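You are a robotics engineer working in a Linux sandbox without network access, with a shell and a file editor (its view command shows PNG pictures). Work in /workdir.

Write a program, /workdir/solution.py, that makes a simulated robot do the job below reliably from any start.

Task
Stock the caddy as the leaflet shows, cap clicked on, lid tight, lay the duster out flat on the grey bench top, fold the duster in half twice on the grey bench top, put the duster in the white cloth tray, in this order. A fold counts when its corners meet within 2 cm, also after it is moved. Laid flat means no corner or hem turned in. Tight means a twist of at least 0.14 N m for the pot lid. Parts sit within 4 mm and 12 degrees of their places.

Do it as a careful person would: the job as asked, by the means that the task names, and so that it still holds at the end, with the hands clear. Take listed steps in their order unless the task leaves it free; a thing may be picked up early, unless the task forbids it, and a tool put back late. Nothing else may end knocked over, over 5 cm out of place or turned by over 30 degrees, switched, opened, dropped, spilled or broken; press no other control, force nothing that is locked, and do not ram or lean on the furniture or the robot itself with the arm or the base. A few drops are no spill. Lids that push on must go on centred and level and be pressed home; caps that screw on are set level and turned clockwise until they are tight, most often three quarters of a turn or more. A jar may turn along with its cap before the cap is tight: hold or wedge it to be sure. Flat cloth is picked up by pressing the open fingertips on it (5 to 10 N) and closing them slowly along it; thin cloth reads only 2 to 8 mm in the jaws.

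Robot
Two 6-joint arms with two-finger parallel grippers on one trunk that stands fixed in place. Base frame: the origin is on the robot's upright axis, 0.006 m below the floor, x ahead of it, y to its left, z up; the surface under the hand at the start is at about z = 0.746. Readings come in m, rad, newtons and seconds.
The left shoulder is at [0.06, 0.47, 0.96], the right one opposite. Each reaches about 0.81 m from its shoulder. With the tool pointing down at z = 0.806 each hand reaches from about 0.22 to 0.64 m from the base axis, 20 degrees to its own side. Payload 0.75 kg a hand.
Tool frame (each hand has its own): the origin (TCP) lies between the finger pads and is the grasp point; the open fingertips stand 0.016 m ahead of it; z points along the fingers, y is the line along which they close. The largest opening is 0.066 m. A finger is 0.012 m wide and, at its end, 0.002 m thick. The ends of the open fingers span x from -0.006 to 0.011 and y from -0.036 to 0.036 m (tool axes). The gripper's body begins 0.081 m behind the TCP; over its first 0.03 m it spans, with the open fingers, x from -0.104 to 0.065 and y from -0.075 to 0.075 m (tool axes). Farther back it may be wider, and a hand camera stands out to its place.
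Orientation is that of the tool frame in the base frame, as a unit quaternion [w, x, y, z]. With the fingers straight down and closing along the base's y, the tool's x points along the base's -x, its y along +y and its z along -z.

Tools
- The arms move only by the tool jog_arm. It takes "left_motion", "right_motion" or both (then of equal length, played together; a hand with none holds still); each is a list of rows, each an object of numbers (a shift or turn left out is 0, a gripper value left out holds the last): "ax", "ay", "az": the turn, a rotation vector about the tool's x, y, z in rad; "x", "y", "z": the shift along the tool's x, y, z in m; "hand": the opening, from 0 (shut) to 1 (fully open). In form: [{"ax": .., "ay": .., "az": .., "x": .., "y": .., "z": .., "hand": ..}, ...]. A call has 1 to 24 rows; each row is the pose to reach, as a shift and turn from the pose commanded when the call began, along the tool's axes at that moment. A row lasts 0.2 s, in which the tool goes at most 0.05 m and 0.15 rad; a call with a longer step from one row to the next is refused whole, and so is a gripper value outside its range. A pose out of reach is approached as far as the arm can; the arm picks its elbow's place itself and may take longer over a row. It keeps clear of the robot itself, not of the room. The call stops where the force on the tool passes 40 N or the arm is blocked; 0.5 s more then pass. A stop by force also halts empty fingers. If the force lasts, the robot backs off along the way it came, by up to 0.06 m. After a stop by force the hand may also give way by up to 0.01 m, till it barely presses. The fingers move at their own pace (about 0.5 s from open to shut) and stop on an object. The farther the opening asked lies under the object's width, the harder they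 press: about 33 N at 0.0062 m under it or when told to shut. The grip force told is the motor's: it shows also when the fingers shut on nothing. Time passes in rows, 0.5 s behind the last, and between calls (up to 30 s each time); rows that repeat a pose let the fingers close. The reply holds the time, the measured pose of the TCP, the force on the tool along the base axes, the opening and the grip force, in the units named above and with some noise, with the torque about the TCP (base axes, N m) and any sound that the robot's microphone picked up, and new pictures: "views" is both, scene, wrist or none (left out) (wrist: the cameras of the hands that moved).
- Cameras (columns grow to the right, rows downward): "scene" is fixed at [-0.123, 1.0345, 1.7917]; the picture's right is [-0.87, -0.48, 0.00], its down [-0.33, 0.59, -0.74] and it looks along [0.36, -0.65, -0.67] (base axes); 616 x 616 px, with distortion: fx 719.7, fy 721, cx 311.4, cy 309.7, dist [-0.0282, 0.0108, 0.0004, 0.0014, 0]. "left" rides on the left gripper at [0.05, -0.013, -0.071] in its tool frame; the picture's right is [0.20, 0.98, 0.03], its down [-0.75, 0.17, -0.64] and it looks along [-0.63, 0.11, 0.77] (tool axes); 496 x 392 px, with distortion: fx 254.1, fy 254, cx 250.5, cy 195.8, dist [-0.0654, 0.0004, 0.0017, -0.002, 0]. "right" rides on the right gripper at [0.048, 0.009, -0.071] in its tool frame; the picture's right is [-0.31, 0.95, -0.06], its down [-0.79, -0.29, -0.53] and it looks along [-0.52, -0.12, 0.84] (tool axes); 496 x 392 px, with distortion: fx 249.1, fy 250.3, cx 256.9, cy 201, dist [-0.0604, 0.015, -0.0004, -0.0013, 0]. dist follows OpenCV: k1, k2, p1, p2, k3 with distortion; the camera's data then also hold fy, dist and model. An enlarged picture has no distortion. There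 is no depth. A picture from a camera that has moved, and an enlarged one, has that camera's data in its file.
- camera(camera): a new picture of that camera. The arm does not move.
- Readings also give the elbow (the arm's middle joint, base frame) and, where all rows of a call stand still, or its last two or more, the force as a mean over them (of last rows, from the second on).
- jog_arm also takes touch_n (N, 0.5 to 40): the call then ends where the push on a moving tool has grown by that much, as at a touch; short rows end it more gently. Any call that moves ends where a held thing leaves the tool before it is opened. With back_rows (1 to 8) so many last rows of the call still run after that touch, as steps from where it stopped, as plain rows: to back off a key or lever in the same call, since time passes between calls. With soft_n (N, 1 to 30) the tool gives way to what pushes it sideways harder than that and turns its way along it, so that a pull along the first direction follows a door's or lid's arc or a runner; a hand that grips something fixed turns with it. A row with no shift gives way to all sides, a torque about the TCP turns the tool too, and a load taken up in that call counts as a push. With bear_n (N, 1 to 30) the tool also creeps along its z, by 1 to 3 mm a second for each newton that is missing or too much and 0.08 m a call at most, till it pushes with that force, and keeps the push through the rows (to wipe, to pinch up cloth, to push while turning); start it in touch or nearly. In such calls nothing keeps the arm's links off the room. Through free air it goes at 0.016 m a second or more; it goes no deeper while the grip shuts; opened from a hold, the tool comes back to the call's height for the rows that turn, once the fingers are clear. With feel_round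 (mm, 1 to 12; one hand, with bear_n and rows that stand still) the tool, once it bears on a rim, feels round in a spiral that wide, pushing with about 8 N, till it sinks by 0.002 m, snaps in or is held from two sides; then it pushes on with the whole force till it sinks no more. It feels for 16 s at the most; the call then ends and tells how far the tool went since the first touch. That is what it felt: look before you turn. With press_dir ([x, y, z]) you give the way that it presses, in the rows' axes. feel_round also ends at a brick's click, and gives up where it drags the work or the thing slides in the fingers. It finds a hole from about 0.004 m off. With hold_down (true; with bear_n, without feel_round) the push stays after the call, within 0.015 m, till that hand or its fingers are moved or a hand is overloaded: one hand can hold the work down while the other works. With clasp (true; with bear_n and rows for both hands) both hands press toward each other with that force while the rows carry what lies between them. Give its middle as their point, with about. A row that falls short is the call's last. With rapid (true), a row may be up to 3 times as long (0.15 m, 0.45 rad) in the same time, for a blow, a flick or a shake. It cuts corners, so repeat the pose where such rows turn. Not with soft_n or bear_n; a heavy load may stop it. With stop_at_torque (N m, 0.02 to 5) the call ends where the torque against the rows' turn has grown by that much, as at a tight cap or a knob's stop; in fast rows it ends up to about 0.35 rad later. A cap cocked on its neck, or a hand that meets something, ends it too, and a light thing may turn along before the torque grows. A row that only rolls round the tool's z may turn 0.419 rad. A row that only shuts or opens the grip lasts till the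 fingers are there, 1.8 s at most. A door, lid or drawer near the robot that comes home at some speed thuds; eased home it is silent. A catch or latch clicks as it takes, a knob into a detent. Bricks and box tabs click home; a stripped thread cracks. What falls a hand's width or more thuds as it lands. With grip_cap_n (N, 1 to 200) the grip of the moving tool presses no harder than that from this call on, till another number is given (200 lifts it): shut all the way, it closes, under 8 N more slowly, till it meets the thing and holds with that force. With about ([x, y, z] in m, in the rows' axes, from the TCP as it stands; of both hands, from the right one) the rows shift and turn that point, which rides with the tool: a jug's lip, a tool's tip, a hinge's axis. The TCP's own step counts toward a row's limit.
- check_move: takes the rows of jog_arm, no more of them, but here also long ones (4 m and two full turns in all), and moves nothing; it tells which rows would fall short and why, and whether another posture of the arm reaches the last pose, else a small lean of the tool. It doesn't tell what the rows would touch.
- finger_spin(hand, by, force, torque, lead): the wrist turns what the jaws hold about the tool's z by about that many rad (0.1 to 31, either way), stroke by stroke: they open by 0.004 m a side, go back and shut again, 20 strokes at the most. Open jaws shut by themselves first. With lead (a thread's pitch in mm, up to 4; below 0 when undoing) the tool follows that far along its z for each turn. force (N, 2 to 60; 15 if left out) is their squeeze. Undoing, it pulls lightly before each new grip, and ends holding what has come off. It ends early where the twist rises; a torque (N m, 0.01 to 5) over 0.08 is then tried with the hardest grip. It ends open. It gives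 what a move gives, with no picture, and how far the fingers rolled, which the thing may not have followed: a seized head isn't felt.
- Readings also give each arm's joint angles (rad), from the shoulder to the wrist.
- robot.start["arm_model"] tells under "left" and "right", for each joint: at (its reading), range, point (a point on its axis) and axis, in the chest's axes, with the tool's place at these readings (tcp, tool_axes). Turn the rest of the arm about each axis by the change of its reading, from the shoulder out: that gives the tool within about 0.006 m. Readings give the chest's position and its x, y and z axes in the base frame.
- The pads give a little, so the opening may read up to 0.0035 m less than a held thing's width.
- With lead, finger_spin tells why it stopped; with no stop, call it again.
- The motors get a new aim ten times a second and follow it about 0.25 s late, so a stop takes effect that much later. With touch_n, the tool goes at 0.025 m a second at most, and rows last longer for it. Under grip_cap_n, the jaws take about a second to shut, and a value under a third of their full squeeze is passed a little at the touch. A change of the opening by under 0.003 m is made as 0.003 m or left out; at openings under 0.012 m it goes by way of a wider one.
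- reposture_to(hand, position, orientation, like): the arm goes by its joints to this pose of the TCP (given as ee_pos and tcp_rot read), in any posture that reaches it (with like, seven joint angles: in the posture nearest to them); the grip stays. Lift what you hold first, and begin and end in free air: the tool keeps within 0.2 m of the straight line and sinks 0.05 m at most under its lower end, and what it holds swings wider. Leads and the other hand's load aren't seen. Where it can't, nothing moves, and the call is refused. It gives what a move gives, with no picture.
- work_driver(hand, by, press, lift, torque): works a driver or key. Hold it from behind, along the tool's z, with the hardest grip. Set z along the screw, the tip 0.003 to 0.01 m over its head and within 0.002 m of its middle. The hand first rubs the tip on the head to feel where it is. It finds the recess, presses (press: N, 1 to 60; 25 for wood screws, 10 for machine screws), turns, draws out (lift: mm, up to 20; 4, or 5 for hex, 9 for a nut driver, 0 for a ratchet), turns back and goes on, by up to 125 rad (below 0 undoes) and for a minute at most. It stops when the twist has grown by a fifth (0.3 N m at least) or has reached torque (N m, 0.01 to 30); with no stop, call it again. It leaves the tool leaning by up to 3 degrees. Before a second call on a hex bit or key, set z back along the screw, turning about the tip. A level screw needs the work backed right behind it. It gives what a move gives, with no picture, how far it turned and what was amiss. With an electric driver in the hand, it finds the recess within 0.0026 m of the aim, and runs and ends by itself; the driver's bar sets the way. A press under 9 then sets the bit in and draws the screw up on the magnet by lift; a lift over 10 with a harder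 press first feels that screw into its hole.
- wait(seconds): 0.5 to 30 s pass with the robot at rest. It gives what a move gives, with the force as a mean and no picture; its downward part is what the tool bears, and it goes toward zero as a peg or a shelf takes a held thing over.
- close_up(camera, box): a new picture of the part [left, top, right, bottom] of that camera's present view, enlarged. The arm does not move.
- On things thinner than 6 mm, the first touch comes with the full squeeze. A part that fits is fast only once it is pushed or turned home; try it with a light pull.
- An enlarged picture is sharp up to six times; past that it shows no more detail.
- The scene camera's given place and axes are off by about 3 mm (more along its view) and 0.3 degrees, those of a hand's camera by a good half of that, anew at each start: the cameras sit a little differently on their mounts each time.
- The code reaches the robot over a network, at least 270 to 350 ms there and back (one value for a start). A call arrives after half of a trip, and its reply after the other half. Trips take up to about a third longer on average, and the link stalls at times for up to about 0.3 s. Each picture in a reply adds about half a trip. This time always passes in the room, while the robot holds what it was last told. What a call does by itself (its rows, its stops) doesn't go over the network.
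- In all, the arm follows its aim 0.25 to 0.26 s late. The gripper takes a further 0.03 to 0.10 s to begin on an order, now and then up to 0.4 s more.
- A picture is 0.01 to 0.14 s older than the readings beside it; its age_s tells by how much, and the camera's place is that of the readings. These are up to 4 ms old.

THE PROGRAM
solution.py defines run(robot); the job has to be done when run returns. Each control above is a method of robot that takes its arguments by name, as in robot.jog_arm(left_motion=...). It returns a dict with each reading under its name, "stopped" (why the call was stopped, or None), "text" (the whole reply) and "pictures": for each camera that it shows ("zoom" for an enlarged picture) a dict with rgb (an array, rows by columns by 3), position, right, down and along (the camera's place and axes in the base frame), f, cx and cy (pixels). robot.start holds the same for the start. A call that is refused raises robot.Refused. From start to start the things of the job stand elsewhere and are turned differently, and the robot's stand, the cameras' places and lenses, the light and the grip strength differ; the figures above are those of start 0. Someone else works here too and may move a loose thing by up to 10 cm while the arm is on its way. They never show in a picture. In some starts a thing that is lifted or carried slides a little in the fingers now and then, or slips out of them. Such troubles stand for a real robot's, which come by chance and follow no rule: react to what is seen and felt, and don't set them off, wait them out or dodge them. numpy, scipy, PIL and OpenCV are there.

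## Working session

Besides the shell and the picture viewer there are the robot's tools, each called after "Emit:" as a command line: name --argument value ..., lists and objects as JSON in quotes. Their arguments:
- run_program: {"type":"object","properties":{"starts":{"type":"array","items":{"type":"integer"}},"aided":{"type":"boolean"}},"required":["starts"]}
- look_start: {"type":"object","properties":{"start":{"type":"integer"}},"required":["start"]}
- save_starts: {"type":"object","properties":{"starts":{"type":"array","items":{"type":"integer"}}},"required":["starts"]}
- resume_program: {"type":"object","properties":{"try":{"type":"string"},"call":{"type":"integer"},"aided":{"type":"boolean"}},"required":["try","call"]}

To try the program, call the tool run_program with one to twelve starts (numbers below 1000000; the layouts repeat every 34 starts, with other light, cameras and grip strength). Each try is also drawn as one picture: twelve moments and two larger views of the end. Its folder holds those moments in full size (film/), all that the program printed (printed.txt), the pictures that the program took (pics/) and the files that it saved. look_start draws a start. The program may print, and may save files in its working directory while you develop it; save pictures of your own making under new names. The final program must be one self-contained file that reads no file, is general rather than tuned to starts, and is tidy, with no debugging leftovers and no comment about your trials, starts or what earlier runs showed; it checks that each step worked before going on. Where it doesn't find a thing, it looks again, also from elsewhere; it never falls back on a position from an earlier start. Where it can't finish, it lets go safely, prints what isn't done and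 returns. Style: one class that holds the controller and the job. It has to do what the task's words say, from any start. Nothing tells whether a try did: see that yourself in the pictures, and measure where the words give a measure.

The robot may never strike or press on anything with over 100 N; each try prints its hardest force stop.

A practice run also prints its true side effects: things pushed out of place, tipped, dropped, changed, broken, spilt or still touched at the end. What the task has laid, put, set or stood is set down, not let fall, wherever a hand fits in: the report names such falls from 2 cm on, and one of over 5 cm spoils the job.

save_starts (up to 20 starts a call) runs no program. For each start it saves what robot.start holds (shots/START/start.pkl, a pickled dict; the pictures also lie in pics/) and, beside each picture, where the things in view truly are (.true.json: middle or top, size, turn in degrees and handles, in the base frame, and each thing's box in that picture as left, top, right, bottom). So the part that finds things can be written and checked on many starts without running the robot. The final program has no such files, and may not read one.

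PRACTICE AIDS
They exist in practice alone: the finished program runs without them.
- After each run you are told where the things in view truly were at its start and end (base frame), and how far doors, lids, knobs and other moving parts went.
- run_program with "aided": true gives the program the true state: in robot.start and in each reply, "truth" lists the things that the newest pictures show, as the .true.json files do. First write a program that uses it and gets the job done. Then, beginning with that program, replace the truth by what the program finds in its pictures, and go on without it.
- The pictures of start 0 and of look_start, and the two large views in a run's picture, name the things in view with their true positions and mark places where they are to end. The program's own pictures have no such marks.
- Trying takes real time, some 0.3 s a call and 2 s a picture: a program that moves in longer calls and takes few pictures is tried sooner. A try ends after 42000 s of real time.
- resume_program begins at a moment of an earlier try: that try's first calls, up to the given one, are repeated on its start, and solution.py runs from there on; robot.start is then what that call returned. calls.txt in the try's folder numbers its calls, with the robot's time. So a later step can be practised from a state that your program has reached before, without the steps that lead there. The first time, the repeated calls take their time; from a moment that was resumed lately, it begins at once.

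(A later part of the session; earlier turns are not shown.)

Emit:
run_program --starts '[34,36,39,40,44,46,47,48,55,56,57,58]' --aided true

```text
start 34: the program ran to its end; ended at 1411 s after 738 calls; force stops 0; side effects: none; picture: runs/096_start34/film.png
truly, at the start (base frame, m): care caddy middle [0.354, 0.326, 0.765], turned -105.0 degrees; spray can middle [0.552, 0.159, 0.8], turned -88.0 degrees; grease pot middle [0.395, 0.075, 0.776], turned 38.0 degrees; oil bottle middle [0.459, 0.268, 0.8], turned -142.0 degrees; wire brush middle [0.396, -0.373, 0.768], turned 88.0 degrees; brass rod middle [0.362, -0.365, 0.768], turned -41.0 degrees; polishing stone middle [0.306, -0.371, 0.756], turned 27.0 degrees; can cap middle [0.496, 0.312, 0.763], turned -177.0 degrees; pot lid middle [0.374, -0.134, 0.756], turned 75.0 degrees; duster middle [0.518, -0.096, 0.767], its own corners [[0.414, -0.033, 0.751], [0.446, -0.16, 0.767], [0.577, -0.097, 0.751], [0.544, 0.026, 0.751]], 30% lying open; white cloth tray top [0.666, -0.353, 0.754], turned -114.0 degrees; tool rest middle [0.419, -0.374, 0.756], turned -91.0 degrees
truly, at the end (base frame, m): care caddy middle [0.386, 0.396, 0.765], turned -108.0 degrees; spray can middle [0.423, 0.451, 0.807], turned -75.0 degrees; grease pot middle [0.385, 0.334, 0.783], turned -168.0 degrees; oil bottle middle [0.406, 0.396, 0.807], turned 148.0 degrees; wire brush middle [0.376, 0.467, 0.813], turned 72.0 degrees; brass rod middle [0.359, 0.411, 0.812], turned -58.0 degrees; polishing stone middle [0.339, 0.351, 0.807], turned -19.0 degrees; can cap middle [0.423, 0.451, 0.851], turned -180.0 degrees; pot lid middle [0.385, 0.334, 0.807], turned -50.0 degrees; duster middle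 [0.433, -0.006, 0.752], its own corners [[0.256, -0.14, 0.753], [0.605, -0.135, 0.751], [0.594, 0.103, 0.751], [0.259, 0.129, 0.751]], 97% lying open; grey bench top top [0.581, -0.058, 0.75], turned -87.0 degrees; white cloth tray top [0.666, -0.353, 0.754], turned -114.0 degrees; tool rest middle [0.419, -0.375, 0.756], turned -91.0 degrees; cloth tray middle [0.666, -0.353, 0.762], turned -114.0 degrees
Stopped: 'time'. Not done: lay out and fold the duster; put the duster in the tray; put the caddy back.

start 36: the program ran to its end; ended at 1557 s after 819 calls; force stops 0; side effects: none; picture: runs/096_start36/film.png
truly, at the start (base frame, m): care caddy middle [0.539, 0.125, 0.761], turned 73.0 degrees; spray can middle [0.279, 0.244, 0.797], turned -31.0 degrees; grease pot middle [0.565, 0.261, 0.772], turned -95.0 degrees; oil bottle middle [0.491, 0.307, 0.796], turned -130.0 degrees; wire brush middle [0.338, -0.409, 0.76], turned -113.0 degrees; brass rod middle [0.312, -0.421, 0.764], turned -119.0 degrees; polishing stone middle [0.272, -0.429, 0.76], turned 64.0 degrees; can cap middle [0.334, 0.07, 0.759], turned -27.0 degrees; pot lid middle [0.303, -0.064, 0.752], turned -66.0 degrees; duster middle [0.46, -0.123, 0.765], its own corners [[0.376, -0.062, 0.747], [0.371, -0.173, 0.748], [0.54, -0.132, 0.747], [0.522, -0.009, 0.752]], 27% lying open; grey bench top top [0.556, -0.123, 0.746], turned -91.0 degrees; white cloth tray top [0.553, -0.367, 0.75], turned -108.0 degrees; tool rest middle [0.3, -0.386, 0.752], turned -116.0 degrees; cloth tray middle [0.553, -0.367, 0.758], turned -108.0 degrees
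truly, at the end (base frame, m): care caddy middle [0.452, 0.33, 0.761], turned 88.0 degrees; spray can middle [0.433, 0.266, 0.803], turned -11.0 degrees; grease pot middle [0.437, 0.388, 0.779], turned 120.0 degrees; oil bottle middle [0.435, 0.325, 0.803], turned -179.0 degrees; wire brush middle [0.481, 0.265, 0.809], turned -17.0 degrees; brass rod middle [0.484, 0.324, 0.808], turned 62.0 degrees; polishing stone middle [0.484, 0.388, 0.803], turned 87.0 degrees; can cap middle [0.433, 0.266, 0.847], turned 3.0 degrees; pot lid middle [0.437, 0.388, 0.803], turned 67.0 degrees; duster middle [0.444, -0.017, 0.752], its own corners [[0.528, 0.101, 0.747], [0.503, -0.169, 0.747], [0.511, -0.184, 0.747], [0.499, 0.154, 0.75]], 48% lying open; grey bench top top [0.556, -0.123, 0.746], turned -91.0 degrees; white cloth tray top [0.553, -0.367, 0.75], turned -108.0 degrees; tool rest middle [0.299, -0.386, 0.752], turned -117.0 degrees; cloth tray middle [0.553, -0.367, 0.758], turned -108.0 degrees
Stopped: 'time'. Not done: lay out and fold the duster; put the duster in the tray; put the caddy back.

start 39: the program ran to its end; ended at 1335 s after 692 calls; force stops 0; side effects: none; picture: runs/096_start39/film.png
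truly, at the start (base frame, m): care caddy middle [0.59, 0.26, 0.747], turned -99.0 degrees; spray can middle [0.504, 0.235, 0.783], turned -144.0 degrees; grease pot middle [0.334, 0.009, 0.758], turned 47.0 degrees; oil bottle middle [0.426, 0.236, 0.783], turned -5.0 degrees; wire brush middle [0.337, -0.472, 0.749], turned 47.0 degrees; brass rod middle [0.3, -0.447, 0.747], turned 47.0 degrees; polishing stone middle [0.266, -0.418, 0.747], turned 47.0 degrees; can cap middle [0.42, 0.083, 0.746], turned 64.0 degrees; pot lid middle [0.515, 0.058, 0.739], turned -77.0 degrees; duster middle [0.461, -0.172, 0.749], its own corners [[0.348, -0.135, 0.733], [0.388, -0.242, 0.735], [0.538, -0.147, 0.733], [0.459, -0.051, 0.733]], 32% lying open; grey bench top top [0.573, -0.142, 0.732], turned -96.0 degrees; white cloth tray top [0.609, -0.366, 0.736], turned -101.0 degrees; tool rest middle [0.334, -0.408, 0.738], turned -133.0 degrees; cloth tray middle [0.609, -0.366, 0.745], turned -101.0 degrees
truly, at the end (base frame, m): care caddy middle [0.591, 0.331, 0.747], turned -100.0 degrees; spray can middle [0.619, 0.392, 0.79], turned -143.0 degrees; grease pot middle [0.597, 0.27, 0.765], turned -5.0 degrees; oil bottle middle [0.609, 0.333, 0.79], turned 78.0 degrees; wire brush middle [0.571, 0.4, 0.795], turned 38.0 degrees; brass rod middle [0.562, 0.341, 0.794], turned -50.0 degrees; polishing stone middle [0.551, 0.278, 0.789], turned -9.0 degrees; can cap middle [0.619, 0.392, 0.834], turned 84.0 degrees; pot lid middle [0.597, 0.27, 0.789], turned 125.0 degrees; duster middle [0.477, -0.012, 0.735], its own corners [[0.606, 0.114, 0.733], [0.347, 0.106, 0.733], [0.291, -0.125, 0.733], [0.618, -0.127, 0.733]], 90% lying open; grey bench top top [0.573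, -0.142, 0.732], turned -96.0 degrees; white cloth tray top [0.609, -0.366, 0.736], turned -101.0 degrees; cloth tray middle [0.609, -0.366, 0.745], turned -101.0 degrees; tool rest middle [0.336, -0.408, 0.738], turned -133.0 degrees
Stopped: 'time'. Not done: lay out and fold the duster; put the duster in the tray; put the caddy back.

start 40: the program ran to its end; ended at 1372 s after 723 calls; force stops 0; side effects: none; picture: runs/096_start40/film.png
truly, at the start (base frame, m): care caddy middle [0.533, 0.333, 0.75], turned -65.0 degrees; spray can middle [0.43, 0.216, 0.785], turned -158.0 degrees; grease pot middle [0.333, 0.169, 0.761], turned -125.0 degrees; oil bottle middle [0.65, -0.024, 0.785], turned 52.0 degrees; wire brush middle [0.41, -0.355, 0.754], turned 63.0 degrees; brass rod middle [0.367, -0.371, 0.752], turned 86.0 degrees; polishing stone middle [0.324, -0.382, 0.741], turned -134.0 degrees; can cap middle [0.313, 0.02, 0.748], turned 52.0 degrees; pot lid middle [0.531, 0.073, 0.741], turned -174.0 degrees; duster middle [0.533, -0.136, 0.754], its own corners [[0.479, -0.066, 0.736], [0.455, -0.179, 0.749], [0.59, -0.144, 0.736], [0.596, -0.026, 0.755]], 24% lying open; grey bench top top [0.605, -0.113, 0.735], turned -89.0 degrees; white cloth tray top [0.617, -0.453, 0.739], turned -113.0 degrees; tool rest middle [0.413, -0.337, 0.741], turned -94.0 degrees; cloth tray middle [0.617, -0.453, 0.747], turned -113.0 degrees
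truly, at the end (base frame, m): care caddy middle [0.532, 0.333, 0.75], turned -67.0 degrees; spray can middle [0.522, 0.399, 0.792], turned -135.0 degrees; grease pot middle [0.572, 0.286, 0.768], turned 73.0 degrees; oil bottle middle [0.547, 0.345, 0.792], turned 122.0 degrees; wire brush middle [0.478, 0.38, 0.798], turned -77.0 degrees; brass rod middle [0.501, 0.326, 0.797], turned 22.0 degrees; polishing stone middle [0.526, 0.265, 0.792], turned 114.0 degrees; can cap middle [0.522, 0.399, 0.836], turned 97.0 degrees; pot lid middle [0.572, 0.286, 0.792], turned -95.0 degrees; duster middle [0.396, -0.017, 0.738], its own corners [[0.254, 0.111, 0.736], [0.288, -0.204, 0.739], [0.559, -0.168, 0.736], [0.457, 0.118, 0.736]], 89% lying open; grey bench top top [0.605, -0.113, 0.735], turned -89.0 degrees; white cloth tray top [0.617, -0.453, 0.739], turned -113.0 degrees; leaflet middle [0.798, 0.073, 0.868], turned -92.0 degrees
Stopped: 'time'. Not done: lay out and fold the duster; put the duster in the tray; put the caddy back.

start 44: the program ran to its end; ended at 1294 s after 688 calls; force stops 0; side effects: none; picture: runs/096_start44/film.png
truly, at the start (base frame, m): care caddy middle [0.536, 0.245, 0.754], turned -79.0 degrees; spray can middle [0.428, 0.235, 0.79], turned -88.0 degrees; grease pot middle [0.364, 0.055, 0.765], turned -120.0 degrees; oil bottle middle [0.434, -0.025, 0.789], turned 90.0 degrees; wire brush middle [0.397, -0.353, 0.755], turned 116.0 degrees; brass rod middle [0.357, -0.346, 0.757], turned 106.0 degrees; polishing stone middle [0.308, -0.366, 0.745], turned 38.0 degrees; can cap middle [0.314, 0.115, 0.753], turned -160.0 degrees; pot lid middle [0.415, 0.313, 0.746], turned 8.0 degrees;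 duster middle [0.498, -0.13, 0.759], its own corners [[0.427, -0.069, 0.74], [0.423, -0.193, 0.747], [0.57, -0.126, 0.74], [0.545, -0.009, 0.74]], 28% lying open; grey bench top top [0.57, -0.095, 0.739], turned -85.0 degrees; white cloth tray top [0.627, -0.348, 0.743], turned -72.0 degrees; tool rest middle [0.375, -0.306, 0.745], turned -64.0 degrees; cloth tray middle [0.627, -0.348, 0.752], turned -72.0 degrees
truly, at the end (base frame, m): care caddy middle [0.545, 0.343, 0.754], turned -86.0 degrees; spray can middle [0.559, 0.409, 0.797], turned -86.0 degrees; grease pot middle [0.567, 0.287, 0.772], turned 76.0 degrees; oil bottle middle [0.562, 0.349, 0.796], turned -157.0 degrees; wire brush middle [0.51, 0.404, 0.802], turned 37.0 degrees; brass rod middle [0.513, 0.346, 0.801], turned -1.0 degrees; polishing stone middle [0.519, 0.284, 0.796], turned 93.0 degrees; can cap middle [0.559, 0.409, 0.84], turned -136.0 degrees; pot lid middle [0.567, 0.287, 0.796], turned 95.0 degrees; duster middle [0.43, 0.006, 0.741], its own corners [[0.609, 0.137, 0.745], [0.264, 0.143, 0.745], [0.253, -0.13, 0.74], [0.538, -0.097, 0.74]], 96% lying open; grey bench top top [0.57, -0.095, 0.739], turned -85.0 degrees; white cloth tray top [0.627, -0.348, 0.743], turned -72.0 degrees; leaflet middle [0.763, 0.182, 0.872], turned -81.0 degrees
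Stopped: 'time'. Not done: lay out and fold the duster; put the duster in the tray; put the caddy back.

start 46: the program ran to its end; ended at 400 s after 278 calls; force stops 0; side effects: none; picture: runs/096_start46/film.png
truly, at the start (base frame, m): care caddy middle [0.499, 0.303, 0.754], turned 55.0 degrees; spray can middle [0.323, 0.358, 0.79], turned 67.0 degrees; grease pot middle [0.311, 0.212, 0.765], turned -149.0 degrees; oil bottle middle [0.294, 0.286, 0.789], turned 75.0 degrees; wire brush middle [0.341, -0.337, 0.758], turned -56.0 degrees; brass rod middle [0.371, -0.328, 0.757], turned 121.0 degrees; polishing stone middle [0.278, -0.336, 0.754], turned 32.0 degrees; can cap middle [0.337, 0.155, 0.753], turned -18.0 degrees; pot lid middle [0.283, -0.064, 0.745], turned 3.0 degrees; duster middle [0.477, -0.029, 0.758], its own corners [[0.377, 0.009, 0.744], [0.415, -0.102, 0.74], [0.537, 0.01, 0.74], [0.463, 0.074, 0.74]], 27% lying open; grey bench top top [0.583, -0.016, 0.739], turned -89.0 degrees; white cloth tray top [0.547, -0.368, 0.743], turned -109.0 degrees; tool rest middle [0.35, -0.306, 0.745], turned -58.0 degrees
truly, at the end (base frame, m): care caddy middle [0.499, 0.303, 0.754], turned 55.0 degrees; spray can middle [0.323, 0.358, 0.79], turned 67.0 degrees; grease pot middle [0.311, 0.212, 0.765], turned -149.0 degrees; oil bottle middle [0.294, 0.286, 0.789], turned 75.0 degrees; wire brush middle [0.341, -0.337, 0.758], turned -56.0 degrees; brass rod middle [0.371, -0.328, 0.757], turned 121.0 degrees; polishing stone middle [0.278, -0.336, 0.754], turned 32.0 degrees; can cap middle [0.337, 0.155, 0.753], turned -18.0 degrees; pot lid middle [0.283, -0.064, 0.745], turned 3.0 degrees; duster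 middle [0.477, -0.029, 0.758], its own corners [[0.377, 0.009, 0.744], [0.415, -0.102, 0.74], [0.537, 0.01, 0.74], [0.463, 0.074, 0.74]], 27% lying open; grey bench top top [0.583, -0.016, 0.739], turned -89.0 degrees; white cloth tray top [0.547, -0.368, 0.743], turned -109.0 degrees; tool rest middle [0.35, -0.306, 0.745], turned -58.0 degrees; cloth tray middle [0.547, -0.368, 0.752], turned -109.0 degrees
Stopped: the left hand's camera doesn't see the caddy. Not done: find the things; put the can in its place; put the oil in its place; put the pot in its place; put the cap in its place; put the lid in its place; tighten the lid; put the brush in its place; put the rod in its place; put the stone in its place; make room for the duster; lay out and fold the duster; put the duster in the tray; put the caddy back.

start 47: the program ran to its end; ended at 1290 s after 701 calls; force stops 0; side effects: none; picture: runs/096_start47/film.png
truly, at the start (base frame, m): care caddy middle [0.551, 0.351, 0.76], turned 61.0 degrees; spray can middle [0.476, 0.218, 0.796], turned -122.0 degrees; grease pot middle [0.386, 0.15, 0.771], turned -18.0 degrees; oil bottle middle [0.383, 0.405, 0.795], turned 91.0 degrees; wire brush middle [0.359, -0.245, 0.765], turned -82.0 degrees; brass rod middle [0.317, -0.271, 0.763], turned -68.0 degrees; polishing stone middle [0.272, -0.269, 0.763], turned -66.0 degrees; can cap middle [0.341, 0.239, 0.759], turned -101.0 degrees; pot lid middle [0.397, 0.273, 0.751], turned -120.0 degrees; duster middle [0.513, -0.03, 0.765], its own corners [[0.444, 0.041, 0.746], [0.422, -0.066, 0.746], [0.574, -0.033, 0.746], [0.577, 0.074, 0.746]], 26% lying open; white cloth tray top [0.538, -0.273, 0.749], turned -77.0 degrees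; tool rest middle [0.329, -0.279, 0.751], turned -82.0 degrees
truly, at the end (base frame, m): care caddy middle [0.561, 0.452, 0.76], turned 61.0 degrees; spray can middle [0.514, 0.403, 0.803], turned -107.0 degrees; grease pot middle [0.573, 0.512, 0.778], turned -91.0 degrees; oil bottle middle [0.544, 0.455, 0.802], turned 152.0 degrees; wire brush middle [0.558, 0.379, 0.808], turned 61.0 degrees; brass rod middle [0.587, 0.432, 0.807], turned -48.0 degrees; polishing stone middle [0.619, 0.488, 0.802], turned -26.0 degrees; can cap middle [0.514, 0.403, 0.846], turned -102.0 degrees; pot lid middle [0.573, 0.512, 0.802], turned 53.0 degrees; duster middle [0.417, 0.056, 0.747], its own corners [[0.521, -0.065, 0.746], [0.537, 0.242, 0.747], [0.266, 0.222, 0.747], [0.309, -0.12, 0.746]], 95% lying open; grey bench top top [0.563, 0.019, 0.745], turned -92.0 degrees; white cloth tray top [0.538, -0.273, 0.749], turned -77.0 degrees; leaflet middle [0.771, 0.328, 0.878], turned -89.0 degrees
Stopped: 'time'. Not done: lay out and fold the duster; put the duster in the tray; put the caddy back.

start 48: the program ran to its end; ended at 1418 s after 773 calls; force stops 0; side effects: none; picture: runs/096_start48/film.png
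truly, at the start (base frame, m): care caddy middle [0.581, 0.273, 0.759], turned -97.0 degrees; spray can middle [0.356, 0.102, 0.795], turned -79.0 degrees; grease pot middle [0.338, -0.071, 0.77], turned 130.0 degrees; oil bottle middle [0.474, 0.053, 0.795], turned -22.0 degrees; wire brush middle [0.389, -0.425, 0.763], turned -35.0 degrees; brass rod middle [0.346, -0.43, 0.762], turned 9.0 degrees; polishing stone middle [0.288, -0.43, 0.75], turned 7.0 degrees; can cap middle [0.611, 0.073, 0.758], turned 124.0 degrees; pot lid middle [0.312, 0.173, 0.751], turned -107.0 degrees; duster middle [0.503, -0.111, 0.764], its own corners [[0.41, -0.066, 0.745], [0.437, -0.172, 0.759], [0.566, -0.103, 0.745], [0.547, 0.01, 0.752]], 24% lying open; grey bench top top [0.6, -0.11, 0.744], turned -89.0 degrees; white cloth tray top [0.623, -0.374, 0.748], turned -116.0 degrees; tool rest middle [0.37, -0.411, 0.75], turned -35.0 degrees; cloth tray middle [0.623, -0.374, 0.757], turned -116.0 degrees
truly, at the end (base frame, m): care caddy middle [0.602, 0.337, 0.759], turned -100.0 degrees; spray can middle [0.632, 0.398, 0.802], turned -51.0 degrees; grease pot middle [0.61, 0.278, 0.777], turned 132.0 degrees; oil bottle middle [0.622, 0.339, 0.802], turned 70.0 degrees; wire brush middle [0.582, 0.405, 0.807], turned 81.0 degrees; brass rod middle [0.572, 0.349, 0.806], turned -50.0 degrees; polishing stone middle [0.56, 0.285, 0.801], turned 170.0 degrees; can cap middle [0.632, 0.398, 0.846], turned 115.0 degrees; pot lid middle [0.61, 0.278, 0.801], turned 52.0 degrees; duster middle [0.407, -0.016, 0.747], its own corners [[0.273, 0.16, 0.749], [0.281, -0.192, 0.745], [0.534, -0.192, 0.746], [0.54, 0.156, 0.749]], 96% lying open; grey bench top top [0.6,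 -0.11, 0.744], turned -89.0 degrees; white cloth tray top [0.623, -0.374, 0.748], turned -116.0 degrees; cloth tray middle [0.623, -0.374, 0.757], turned -116.0 degrees; tool rest middle [0.37, -0.411, 0.75], turned -35.0 degrees
Stopped: 'time'. Not done: lay out and fold the duster; put the duster in the tray; put the caddy back.

start 55: the program ran to its end; ended at 1387 s after 748 calls; force stops 0; side effects: none; picture: runs/096_start55/film.png
truly, at the start (base frame, m): care caddy middle [0.56, 0.385, 0.76], turned -98.0 degrees; spray can middle [0.382, 0.346, 0.795], turned 91.0 degrees; grease pot middle [0.314, 0.355, 0.771], turned -69.0 degrees; oil bottle middle [0.236, 0.391, 0.795], turned 23.0 degrees; wire brush middle [0.392, -0.29, 0.764], turned 83.0 degrees; brass rod middle [0.349, -0.305, 0.763], turned 93.0 degrees; polishing stone middle [0.313, -0.332, 0.751], turned 56.0 degrees; can cap middle [0.609, 0.088, 0.758], turned 149.0 degrees; pot lid middle [0.353, 0.182, 0.751], turned -23.0 degrees; duster middle [0.488, -0.105, 0.763], its own corners [[0.413, -0.051, 0.746], [0.409, -0.159, 0.746], [0.565, -0.084, 0.746], [0.543, 0.011, 0.751]], 27% lying open; grey bench top top [0.576, -0.066, 0.745], turned -85.0 degrees; white cloth tray top [0.587, -0.381, 0.749], turned -64.0 degrees; tool rest middle [0.381, -0.273, 0.751], turned -64.0 degrees
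truly, at the end (base frame, m): care caddy middle [0.558, 0.385, 0.76], turned -100.0 degrees; spray can middle [0.587, 0.445, 0.802], turned 103.0 degrees; grease pot middle [0.565, 0.323, 0.778], turned 83.0 degrees; oil bottle middle [0.576, 0.386, 0.802], turned -31.0 degrees; wire brush middle [0.538, 0.454, 0.807], turned 115.0 degrees; brass rod middle [0.529, 0.395, 0.807], turned -41.0 degrees; polishing stone middle [0.517, 0.334, 0.802], turned -9.0 degrees; can cap middle [0.587, 0.445, 0.846], turned 175.0 degrees; pot lid middle [0.565, 0.323, 0.801], turned 66.0 degrees; duster middle [0.403, 0.026, 0.747], its own corners [[0.268, 0.202, 0.747], [0.276, -0.151, 0.746], [0.536, -0.149, 0.746], [0.53, 0.205, 0.746]], 97% lying open; grey bench top top [0.576, -0.066, 0.745], turned -85.0 degrees; white cloth tray top [0.587, -0.381, 0.749], turned -64.0 degrees; leaflet middle [0.759, 0.224, 0.877], turned -84.0 degrees
Stopped: 'time'. Not done: lay out and fold the duster; put the duster in the tray; put the caddy back.

start 56: the program ran to its end; ended at 1339 s after 738 calls; force stops 0; side effects: none; picture: runs/096_start56/film.png
truly, at the start (base frame, m): care caddy middle [0.505, 0.306, 0.752], turned 93.0 degrees; spray can middle [0.618, 0.246, 0.787], turned 106.0 degrees; grease pot middle [0.342, -0.081, 0.763], turned 151.0 degrees; oil bottle middle [0.51, 0.104, 0.787], turned -16.0 degrees; wire brush middle [0.384, -0.322, 0.753], turned -144.0 degrees; brass rod middle [0.34, -0.308, 0.755], turned -173.0 degrees; polishing stone middle [0.299, -0.288, 0.751], turned -144.0 degrees; can cap middle [0.379, 0.06, 0.75], turned -57.0 degrees; pot lid middle [0.298, 0.304, 0.743], turned -84.0 degrees; duster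 middle [0.526, -0.083, 0.756], its own corners [[0.414, -0.05, 0.745], [0.45, -0.151, 0.739], [0.617, -0.073, 0.738], [0.55, 0.045, 0.739]], 28% lying open; white cloth tray top [0.651, -0.277, 0.741], turned -120.0 degrees; tool rest middle [0.333, -0.334, 0.743], turned -144.0 degrees
truly, at the end (base frame, m): care caddy middle [0.439, 0.394, 0.752], turned 101.0 degrees; spray can middle [0.434, 0.327, 0.794], turned 103.0 degrees; grease pot middle [0.411, 0.447, 0.77], turned 23.0 degrees; oil bottle middle [0.423, 0.386, 0.794], turned -17.0 degrees; wire brush middle [0.482, 0.336, 0.8], turned 88.0 degrees; brass rod middle [0.47, 0.394, 0.799], turned -42.0 degrees; polishing stone middle [0.459, 0.457, 0.794], turned 10.0 degrees; can cap middle [0.434, 0.327, 0.838], turned -28.0 degrees; pot lid middle [0.411, 0.447, 0.794], turned 23.0 degrees; duster middle [0.408, 0.03, 0.738], its own corners [[0.555, -0.14, 0.738], [0.522, 0.213, 0.738], [0.262, 0.196, 0.738], [0.326, -0.113, 0.739]], 98% lying open; grey bench top top [0.573, -0.041, 0.737], turned -88.0 degrees; white cloth tray top [0.651, -0.277, 0.741], turned -120.0 degrees; tool rest middle [0.331, -0.334, 0.743], turned -144.0 degrees; cloth tray middle [0.651, -0.277, 0.749], turned -120.0 degrees
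Stopped: 'time'. Not done: lay out and fold the duster; put the duster in the tray; put the caddy back.

start 57: the program ran to its end; ended at 1371 s after 726 calls; force stops 0; side effects: none; picture: runs/096_start57/film.png
truly, at the start (base frame, m): care caddy middle [0.552, 0.241, 0.747], turned -105.0 degrees; spray can middle [0.53, 0.072, 0.783], turned 171.0 degrees; grease pot middle [0.322, 0.303, 0.758], turned -160.0 degrees; oil bottle middle [0.297, 0.017, 0.782], turned -89.0 degrees; wire brush middle [0.43, -0.414, 0.745], turned 42.0 degrees; brass rod middle [0.385, -0.414, 0.748], turned 42.0 degrees; polishing stone middle [0.332, -0.41, 0.738], turned 6.0 degrees; can cap middle [0.396, 0.013, 0.746], turned -72.0 degrees; pot lid middle [0.512, 0.389, 0.738], turned -11.0 degrees; duster middle [0.537, -0.112, 0.75], its own corners [[0.459, -0.037, 0.733], [0.445, -0.153, 0.736], [0.617, -0.122, 0.733], [0.621, -0.012, 0.739]], 27% lying open; grey bench top top [0.601, -0.057, 0.732], turned -84.0 degrees; white cloth tray top [0.704, -0.385, 0.736], turned -73.0 degrees; tool rest middle [0.373, -0.343, 0.738], turned -138.0 degrees
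truly, at the end (base frame, m): care caddy middle [0.623, 0.381, 0.747], turned -102.0 degrees; spray can middle [0.655, 0.441, 0.79], turned -161.0 degrees; grease pot middle [0.627, 0.321, 0.765], turned 104.0 degrees; oil bottle middle [0.642, 0.382, 0.789], turned 28.0 degrees; wire brush middle [0.605, 0.45, 0.795], turned 167.0 degrees; brass rod middle [0.594, 0.393, 0.794], turned 125.0 degrees; polishing stone middle [0.579, 0.332, 0.789], turned -12.0 degrees; can cap middle [0.655, 0.441, 0.833], turned -31.0 degrees; pot lid middle [0.627, 0.321, 0.789], turned 48.0 degrees; duster middle [0.411, -0.022, 0.738], its own corners [[0.397, -0.125, 0.735], [0.536, -0.099, 0.733], [0.558, 0.093, 0.733], [0.244, 0.071, 0.733]], 70% lying open; grey bench top top [0.601, -0.057, 0.732], turned -84.0 degrees; white cloth tray top [0.704, -0.385, 0.736], turned -73.0 degrees; tool rest middle [0.375, -0.342, 0.738], turned -137.0 degrees; cloth tray middle [0.704, -0.385, 0.745], turned -73.0 degrees
Stopped: 'time'. Not done: lay out and fold the duster; put the duster in the tray; put the caddy back.

start 58: the program ran to its end; ended at 1119 s after 649 calls; force stops 0; side effects: none; picture: runs/096_start58/film.png
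truly, at the start (base frame, m): care caddy middle [0.549, 0.237, 0.763], turned -66.0 degrees; spray can middle [0.36, 0.155, 0.798], turned -85.0 degrees; grease pot middle [0.385, -0.016, 0.774], turned 133.0 degrees; oil bottle middle [0.335, 0.226, 0.798], turned -168.0 degrees; wire brush middle [0.359, -0.419, 0.766], turned -125.0 degrees; brass rod middle [0.314, -0.427, 0.762], turned 54.0 degrees; polishing stone middle [0.268, -0.429, 0.754], turned -146.0 degrees; can cap middle [0.454, 0.021, 0.761], turned -89.0 degrees; pot lid middle [0.554, 0.083, 0.754], turned -14.0 degrees; duster middle [0.5, -0.1, 0.765], its own corners [[0.404, -0.048, 0.753], [0.411, -0.162, 0.751], [0.569, -0.096, 0.749], [0.549, 0.019, 0.772]], 28% lying open; grey bench top top [0.595, -0.101, 0.748], turned -95.0 degrees; white cloth tray top [0.662, -0.322, 0.752], turned -93.0 degrees; tool rest middle [0.379, -0.41, 0.754], turned -125.0 degrees; cloth tray middle [0.662, -0.322, 0.76], turned -93.0 degrees
truly, at the end (base frame, m): care caddy middle [0.446, 0.367, 0.763], turned -42.0 degrees; spray can middle [0.41, 0.423, 0.805], turned -59.0 degrees; grease pot middle [0.502, 0.341, 0.781], turned 30.0 degrees; oil bottle middle [0.453, 0.383, 0.805], turned -144.0 degrees; wire brush middle [0.379, 0.388, 0.81], turned 4.0 degrees; brass rod middle [0.421, 0.349, 0.81], turned 82.0 degrees; polishing stone middle [0.469, 0.304, 0.805], turned 47.0 degrees; can cap middle [0.41, 0.423, 0.849], turned -50.0 degrees; pot lid middle [0.502, 0.341, 0.804], turned 167.0 degrees; duster middle [0.446, -0.005, 0.751], its own corners [[0.522, 0.168, 0.749], [0.49, -0.186, 0.749], [0.485, -0.187, 0.75], [0.524, 0.162, 0.75]], 49% lying open; grey bench top top [0.595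, -0.101, 0.748], turned -95.0 degrees; white cloth tray top [0.662, -0.322, 0.752], turned -93.0 degrees; leaflet middle [0.78, 0.203, 0.88], turned -107.0 degrees
Stopped: there is no room for the second fold. Not done: lay out and fold the duster; put the duster in the tray; put the caddy back.
```

```bash
cd /workdir; python tmp/seq.py '096*' | cut -c1-420; python tmp/gap.py '096*' | cut -c1-200; tmp/n.sh '096*' 'FAILED|MARK (stocked|site)' | cut -c1-110 | awk '{k=$3" "$4" "$5" "$6" "$7" "$8} k!=p{print} {p=k}'
```

```text
096_start34 >469:30/271 p>478:52/205 p>487:62/178 nS>513:77/82 fLf>538:83/67 nL>562:97/32 fLf>587:96/10 fL>612:95/25 nX>638:97/18 fL>663:96/44 nSf>685:77/169 lS>711:98/15 fSf>734:97/34
096_start36 >391:27/268 p>400:44/252 p>409:50/264 nL>439:88/100 nLf>463:96/58 nL>488:99/7* fX>514:96/26 nL>549:97/15 fLf>574:99/8* nL>599:99/8* fLf>624:98/9* fL>649:97/9* nLf>674:98/8* f>710:55/262 n>736:54/247 n>759:48/250 sw>769:48/249 r>791:47/263 fL>815:48/254
096_start39 >432:32/256 p>442:41/228 p>451:67/128 nS>477:80/105 rSf>503:90/101 fS>528:98/7* fSf>553:96/14 fS>578:98/20 fSf>603:97/29 lL>629:97/93 rSf>664:90/84 fS>688:90/95
096_start40 >444:24/311 p>453:45/206 pX>462:45/206 nS>487:81/84 lSf>512:96/33 lL>537:98/37 fLf>562:98/10* nL>586:98/17 fLf>611:98/15 fL>636:98/16 lSf>661:98/68 lL>696:95/90 nLf>719:89/83
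096_start44 >385:28/292 pX>394:28/292 pX>403:28/292 pX>412:28/292 pX>421:28/292 p>435:60/212 nS>462:84/58 fLf>488:96/30 lS>514:99/7* lX>532:97/26 fS>556:98/25 nSf>581:90/138 fS>610:99/9* lLf>635:97/20 nL>659:98/14 lSf>684:96/81
096_start46 
096_start47 >379:26/297 pX>388:26/297 pX>397:26/297 pX>406:26/297 pX>415:26/297 p>429:46/260 nL>458:42/337 p>467:45/355 p>476:45/343 nLf>500:50/253 p>509:49/253 fL>535:97/19 rSf>572:98/10* fS>597:99/11 rLf>622:98/19 fL>647:95/59 fLf>672:97/48 fL>697:95/62
096_start48 >375:24/286 pX>384:24/286 p>393:46/243 nL>422:96/20 f>458:52/264 n>479:54/259 n>501:54/257 f>523:52/243 fLf>559:56/238 fX>577:48/251 nLf>606:65/198 fL>632:96/61 nLf>656:99/11 f>691:49/262 sw>701:50/262 r>724:52/245 f>745:78/96 fL>769:96/19
096_start55 >381:27/291 p>390:47/265 p>399:52/265 nLX>435:87/94 fSf>459:86/95 nL>483:94/37 fLf>508:99/40 fL>533:99/38 fLf>558:98/43 fL>583:98/13 nLf>606:99/7* f>642:50/261 sw>652:51/265 r>675:53/244 n>697:52/236 n>719:52/223 fL>744:97/12
096_start56 >395:28/246 pX>404:28/246 pX>413:28/246 pX>422:28/246 pX>431:28/246 p>445:56/231 nS>480:92/77 lLf>511:97/65 fL>536:97/62 fLf>560:97/60 fL>585:99/61 fLf>609:99/59 fL>634:99/61 fLf>659:99/62 fL>684:98/61 fLf>709:98/62 fL>734:98/66
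096_start57 >400:27/267 p>409:42/247 p>418:51/250 nL>447:98/5* fLf>472:99/4* fL>502:100/2* lSf>528:92/60 fS>554:92/55 nSf>578:98/48 lX>605:33/380 p>614:33/381 p>623:33/382 p>632:33/387 p>646:35/386 rSf>672:51/259 p>681:54/254 p>690:66/232 p>699:64/228 lS>722:70/213
096_start58 >440:28/274 pX>449:28/274 p>458:48/195 nS>485:78/104 p>494:80/97 fLf>525:98/12 nL>549:98/5* f>585:49/267 X>591:49/267 X>597:49/267 X>603:49/267 X>609:49/267 X>615:49/267 X>621:49/267 X>627:49/267 X>633:49/267 X>639:49/267 X>645:49/267
096_start36 t695(1.23:-3,12,1 1.97:-5,12,4) t699(2.13:-4,0,1 2.08:-8,0,3) t703(1.9:-7,1,1 1.99:-9,1,3) 
    710 [363 144 358 153 d14] -20,6,0 -10,-3,-1 
    736 [358 152 362 149 d16] -23,9,0 -34,0,-3 
    759 [351 145 357 124 d13] 20,-9,0 -36,-14,-1 
    769 [354 132 358 143 d23] 6,22,0 21,-32,-1 
    791 [347 141 372 126 d27] 12,13,-2 -7,5,-2
096_start48 t443(2.01:-5,-4,7 2.09:-11,14,18) t447(2.01:-13,0,6 1.58:-13,3,18) t451(1.82:-14,0,6 1.55:-17,0,18) 
    458 [362 150 356 141 d18] 1,8,-2 -23,5,9 
    479 [363 154 354 145 d12] -13,-1,0 -48,20,-1 
    501 [374 157 350 140 d10] -9,-12,0 -52,6,0 
    523 [333 171 341 137 d20] -16,-24,6 -81,94,0 t676(2.07:-3,-3,1 2.07:-3,9,11) t680(2.0:-5,-4,1 1.81:-4,0,11) t684(1.97:-4,-5,1 1.86:-6,0,14) 
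    691 [363 138 356 137 d14] 8,2,-6 10,-15,0 
    701 [345 154 317 138 d19] 0,9,-5 15,10,0 
    724 [357 155 355 143 d13] -27,-3,-2 -45,-3,0 
    745 [360 216 355 218 d16] -181,2,-4 -176,2,2
096_start55 t627(1.96:-4,-3,1 2.07:-5,4,7) t631(1.93:-1,0,1 2.1:-5,1,8) t635(1.88:-7,0,1 1.96:-6,2,8) 
    642 [364 126 365 142 d8] -10,-5,0 9,-6,1 
    652 [353 137 311 149 d17] 4,-9,0 7,0,-2 
    675 [368 153 375 132 d28] 9,-26,0 -53,-26,7 
    697 [375 156 361 130 d22] 12,-34,0 -41,-42,7 
    719 [349 168 355 124 d24] 27,-41,0 -100,14,5
096_start58 t570(2.0:-4,0,1 0.99:-10,1,1) t574(2.13:-3,0,1 2.01:-5,2,1) t578(2.02:-7,2,1 2.03:-5,1,1) 
    585 [363 133 357 135 d10] -2,6,-1 5,1,-1
== 096_start34
[340 634.2] FAILED ('rod',) the rod was not found
[446 869.9] MARK stocked real 923 cpu 72
[466 899.0] MARK site real 961 cpu 76
[630 1206.1] FAILED fold_duster the duster slipped out of the fingers
== 096_start36
[151 256.4] FAILED ('lid',) the lid is not where it was
[368 722.5] MARK stocked real 754 cpu 36
[388 754.1] MARK site real 801 cpu 41
[506 978.3] FAILED fold_duster the duster slipped out of the fingers
== 096_start39
[410 783.0] MARK stocked real 841 cpu 37
[429 810.4] MARK site real 877 cpu 41
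== 096_start40
[313 593.7] FAILED ('brush',) stopped in row 1 (right hand): the held thing left the tool; the commanded pose 
[358 690.2] FAILED ('rod',) the rod can't be taken this way
[438 841.9] MARK stocked real 893 cpu 54
[441 845.5] MARK site real 899 cpu 57
[455 877.7] FAILED fold_duster the duster is not where it was
== 096_start44
[363 689.5] MARK stocked real 745 cpu 38
[382 719.9] MARK site real 784 cpu 42
[387 734.0] FAILED fold_duster the duster is not where it was
[524 982.7] FAILED fold_duster stopped in row 7 (left hand): the held thing left the tool; the commanded pose 
== 096_start46
[65 95.3] FAILED prepare the left hand's camera doesn't see the caddy
== 096_start47
[357 663.0] MARK stocked real 708 cpu 38
[376 691.0] MARK site real 745 cpu 42
[381 704.7] FAILED fold_duster the duster is not where it was
== 096_start48
[353 670.9] MARK stocked real 722 cpu 35
[372 698.0] MARK site real 757 cpu 40
[377 710.8] FAILED fold_duster the duster is not where it was
[569 1049.5] FAILED fold_duster stopped in row 8 (right hand): the held thing left the tool; the commanded pos
== 096_start55
[375 704.1] MARK stocked real 758 cpu 37
[378 707.4] MARK site real 764 cpu 40
[427 802.7] FAILED fold_duster stopped in row 24 (left hand): the held thing left the tool; the commanded pose
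== 096_start56
[113 185.3] FAILED ('pot',) stopped in row 6 (left hand): the held thing left the tool; the commanded pose is 
[373 693.3] MARK stocked real 741 cpu 38
[392 721.5] MARK site real 781 cpu 43
[397 735.0] FAILED fold_duster the duster is not where it was
== 096_start57
[309 584.9] FAILED ('rod',) the rod can't be taken this way
[378 720.9] MARK stocked real 774 cpu 37
[397 749.9] MARK site real 815 cpu 41
[593 1116.6] FAILED fold_duster the duster slipped out of the fingers
== 096_start58
[418 743.3] MARK stocked real 836 cpu 40
[437 772.5] MARK site real 876 cpu 45
[442 785.6] FAILED fold_duster the duster is not where it was
[585 1028.1] FAILED fold_duster there is no room for the second fold
```

```bash
cd /workdir && python tmp/show.py 5 400 096_start57:f447,f472,f502 096_start36:f488,f574,f599,f710 096_start44:f385 096_start47:f379 096_start55:f642,f652 096_start48:f691,f701 096_start56:f585,f609
```

```text
(no output)
```

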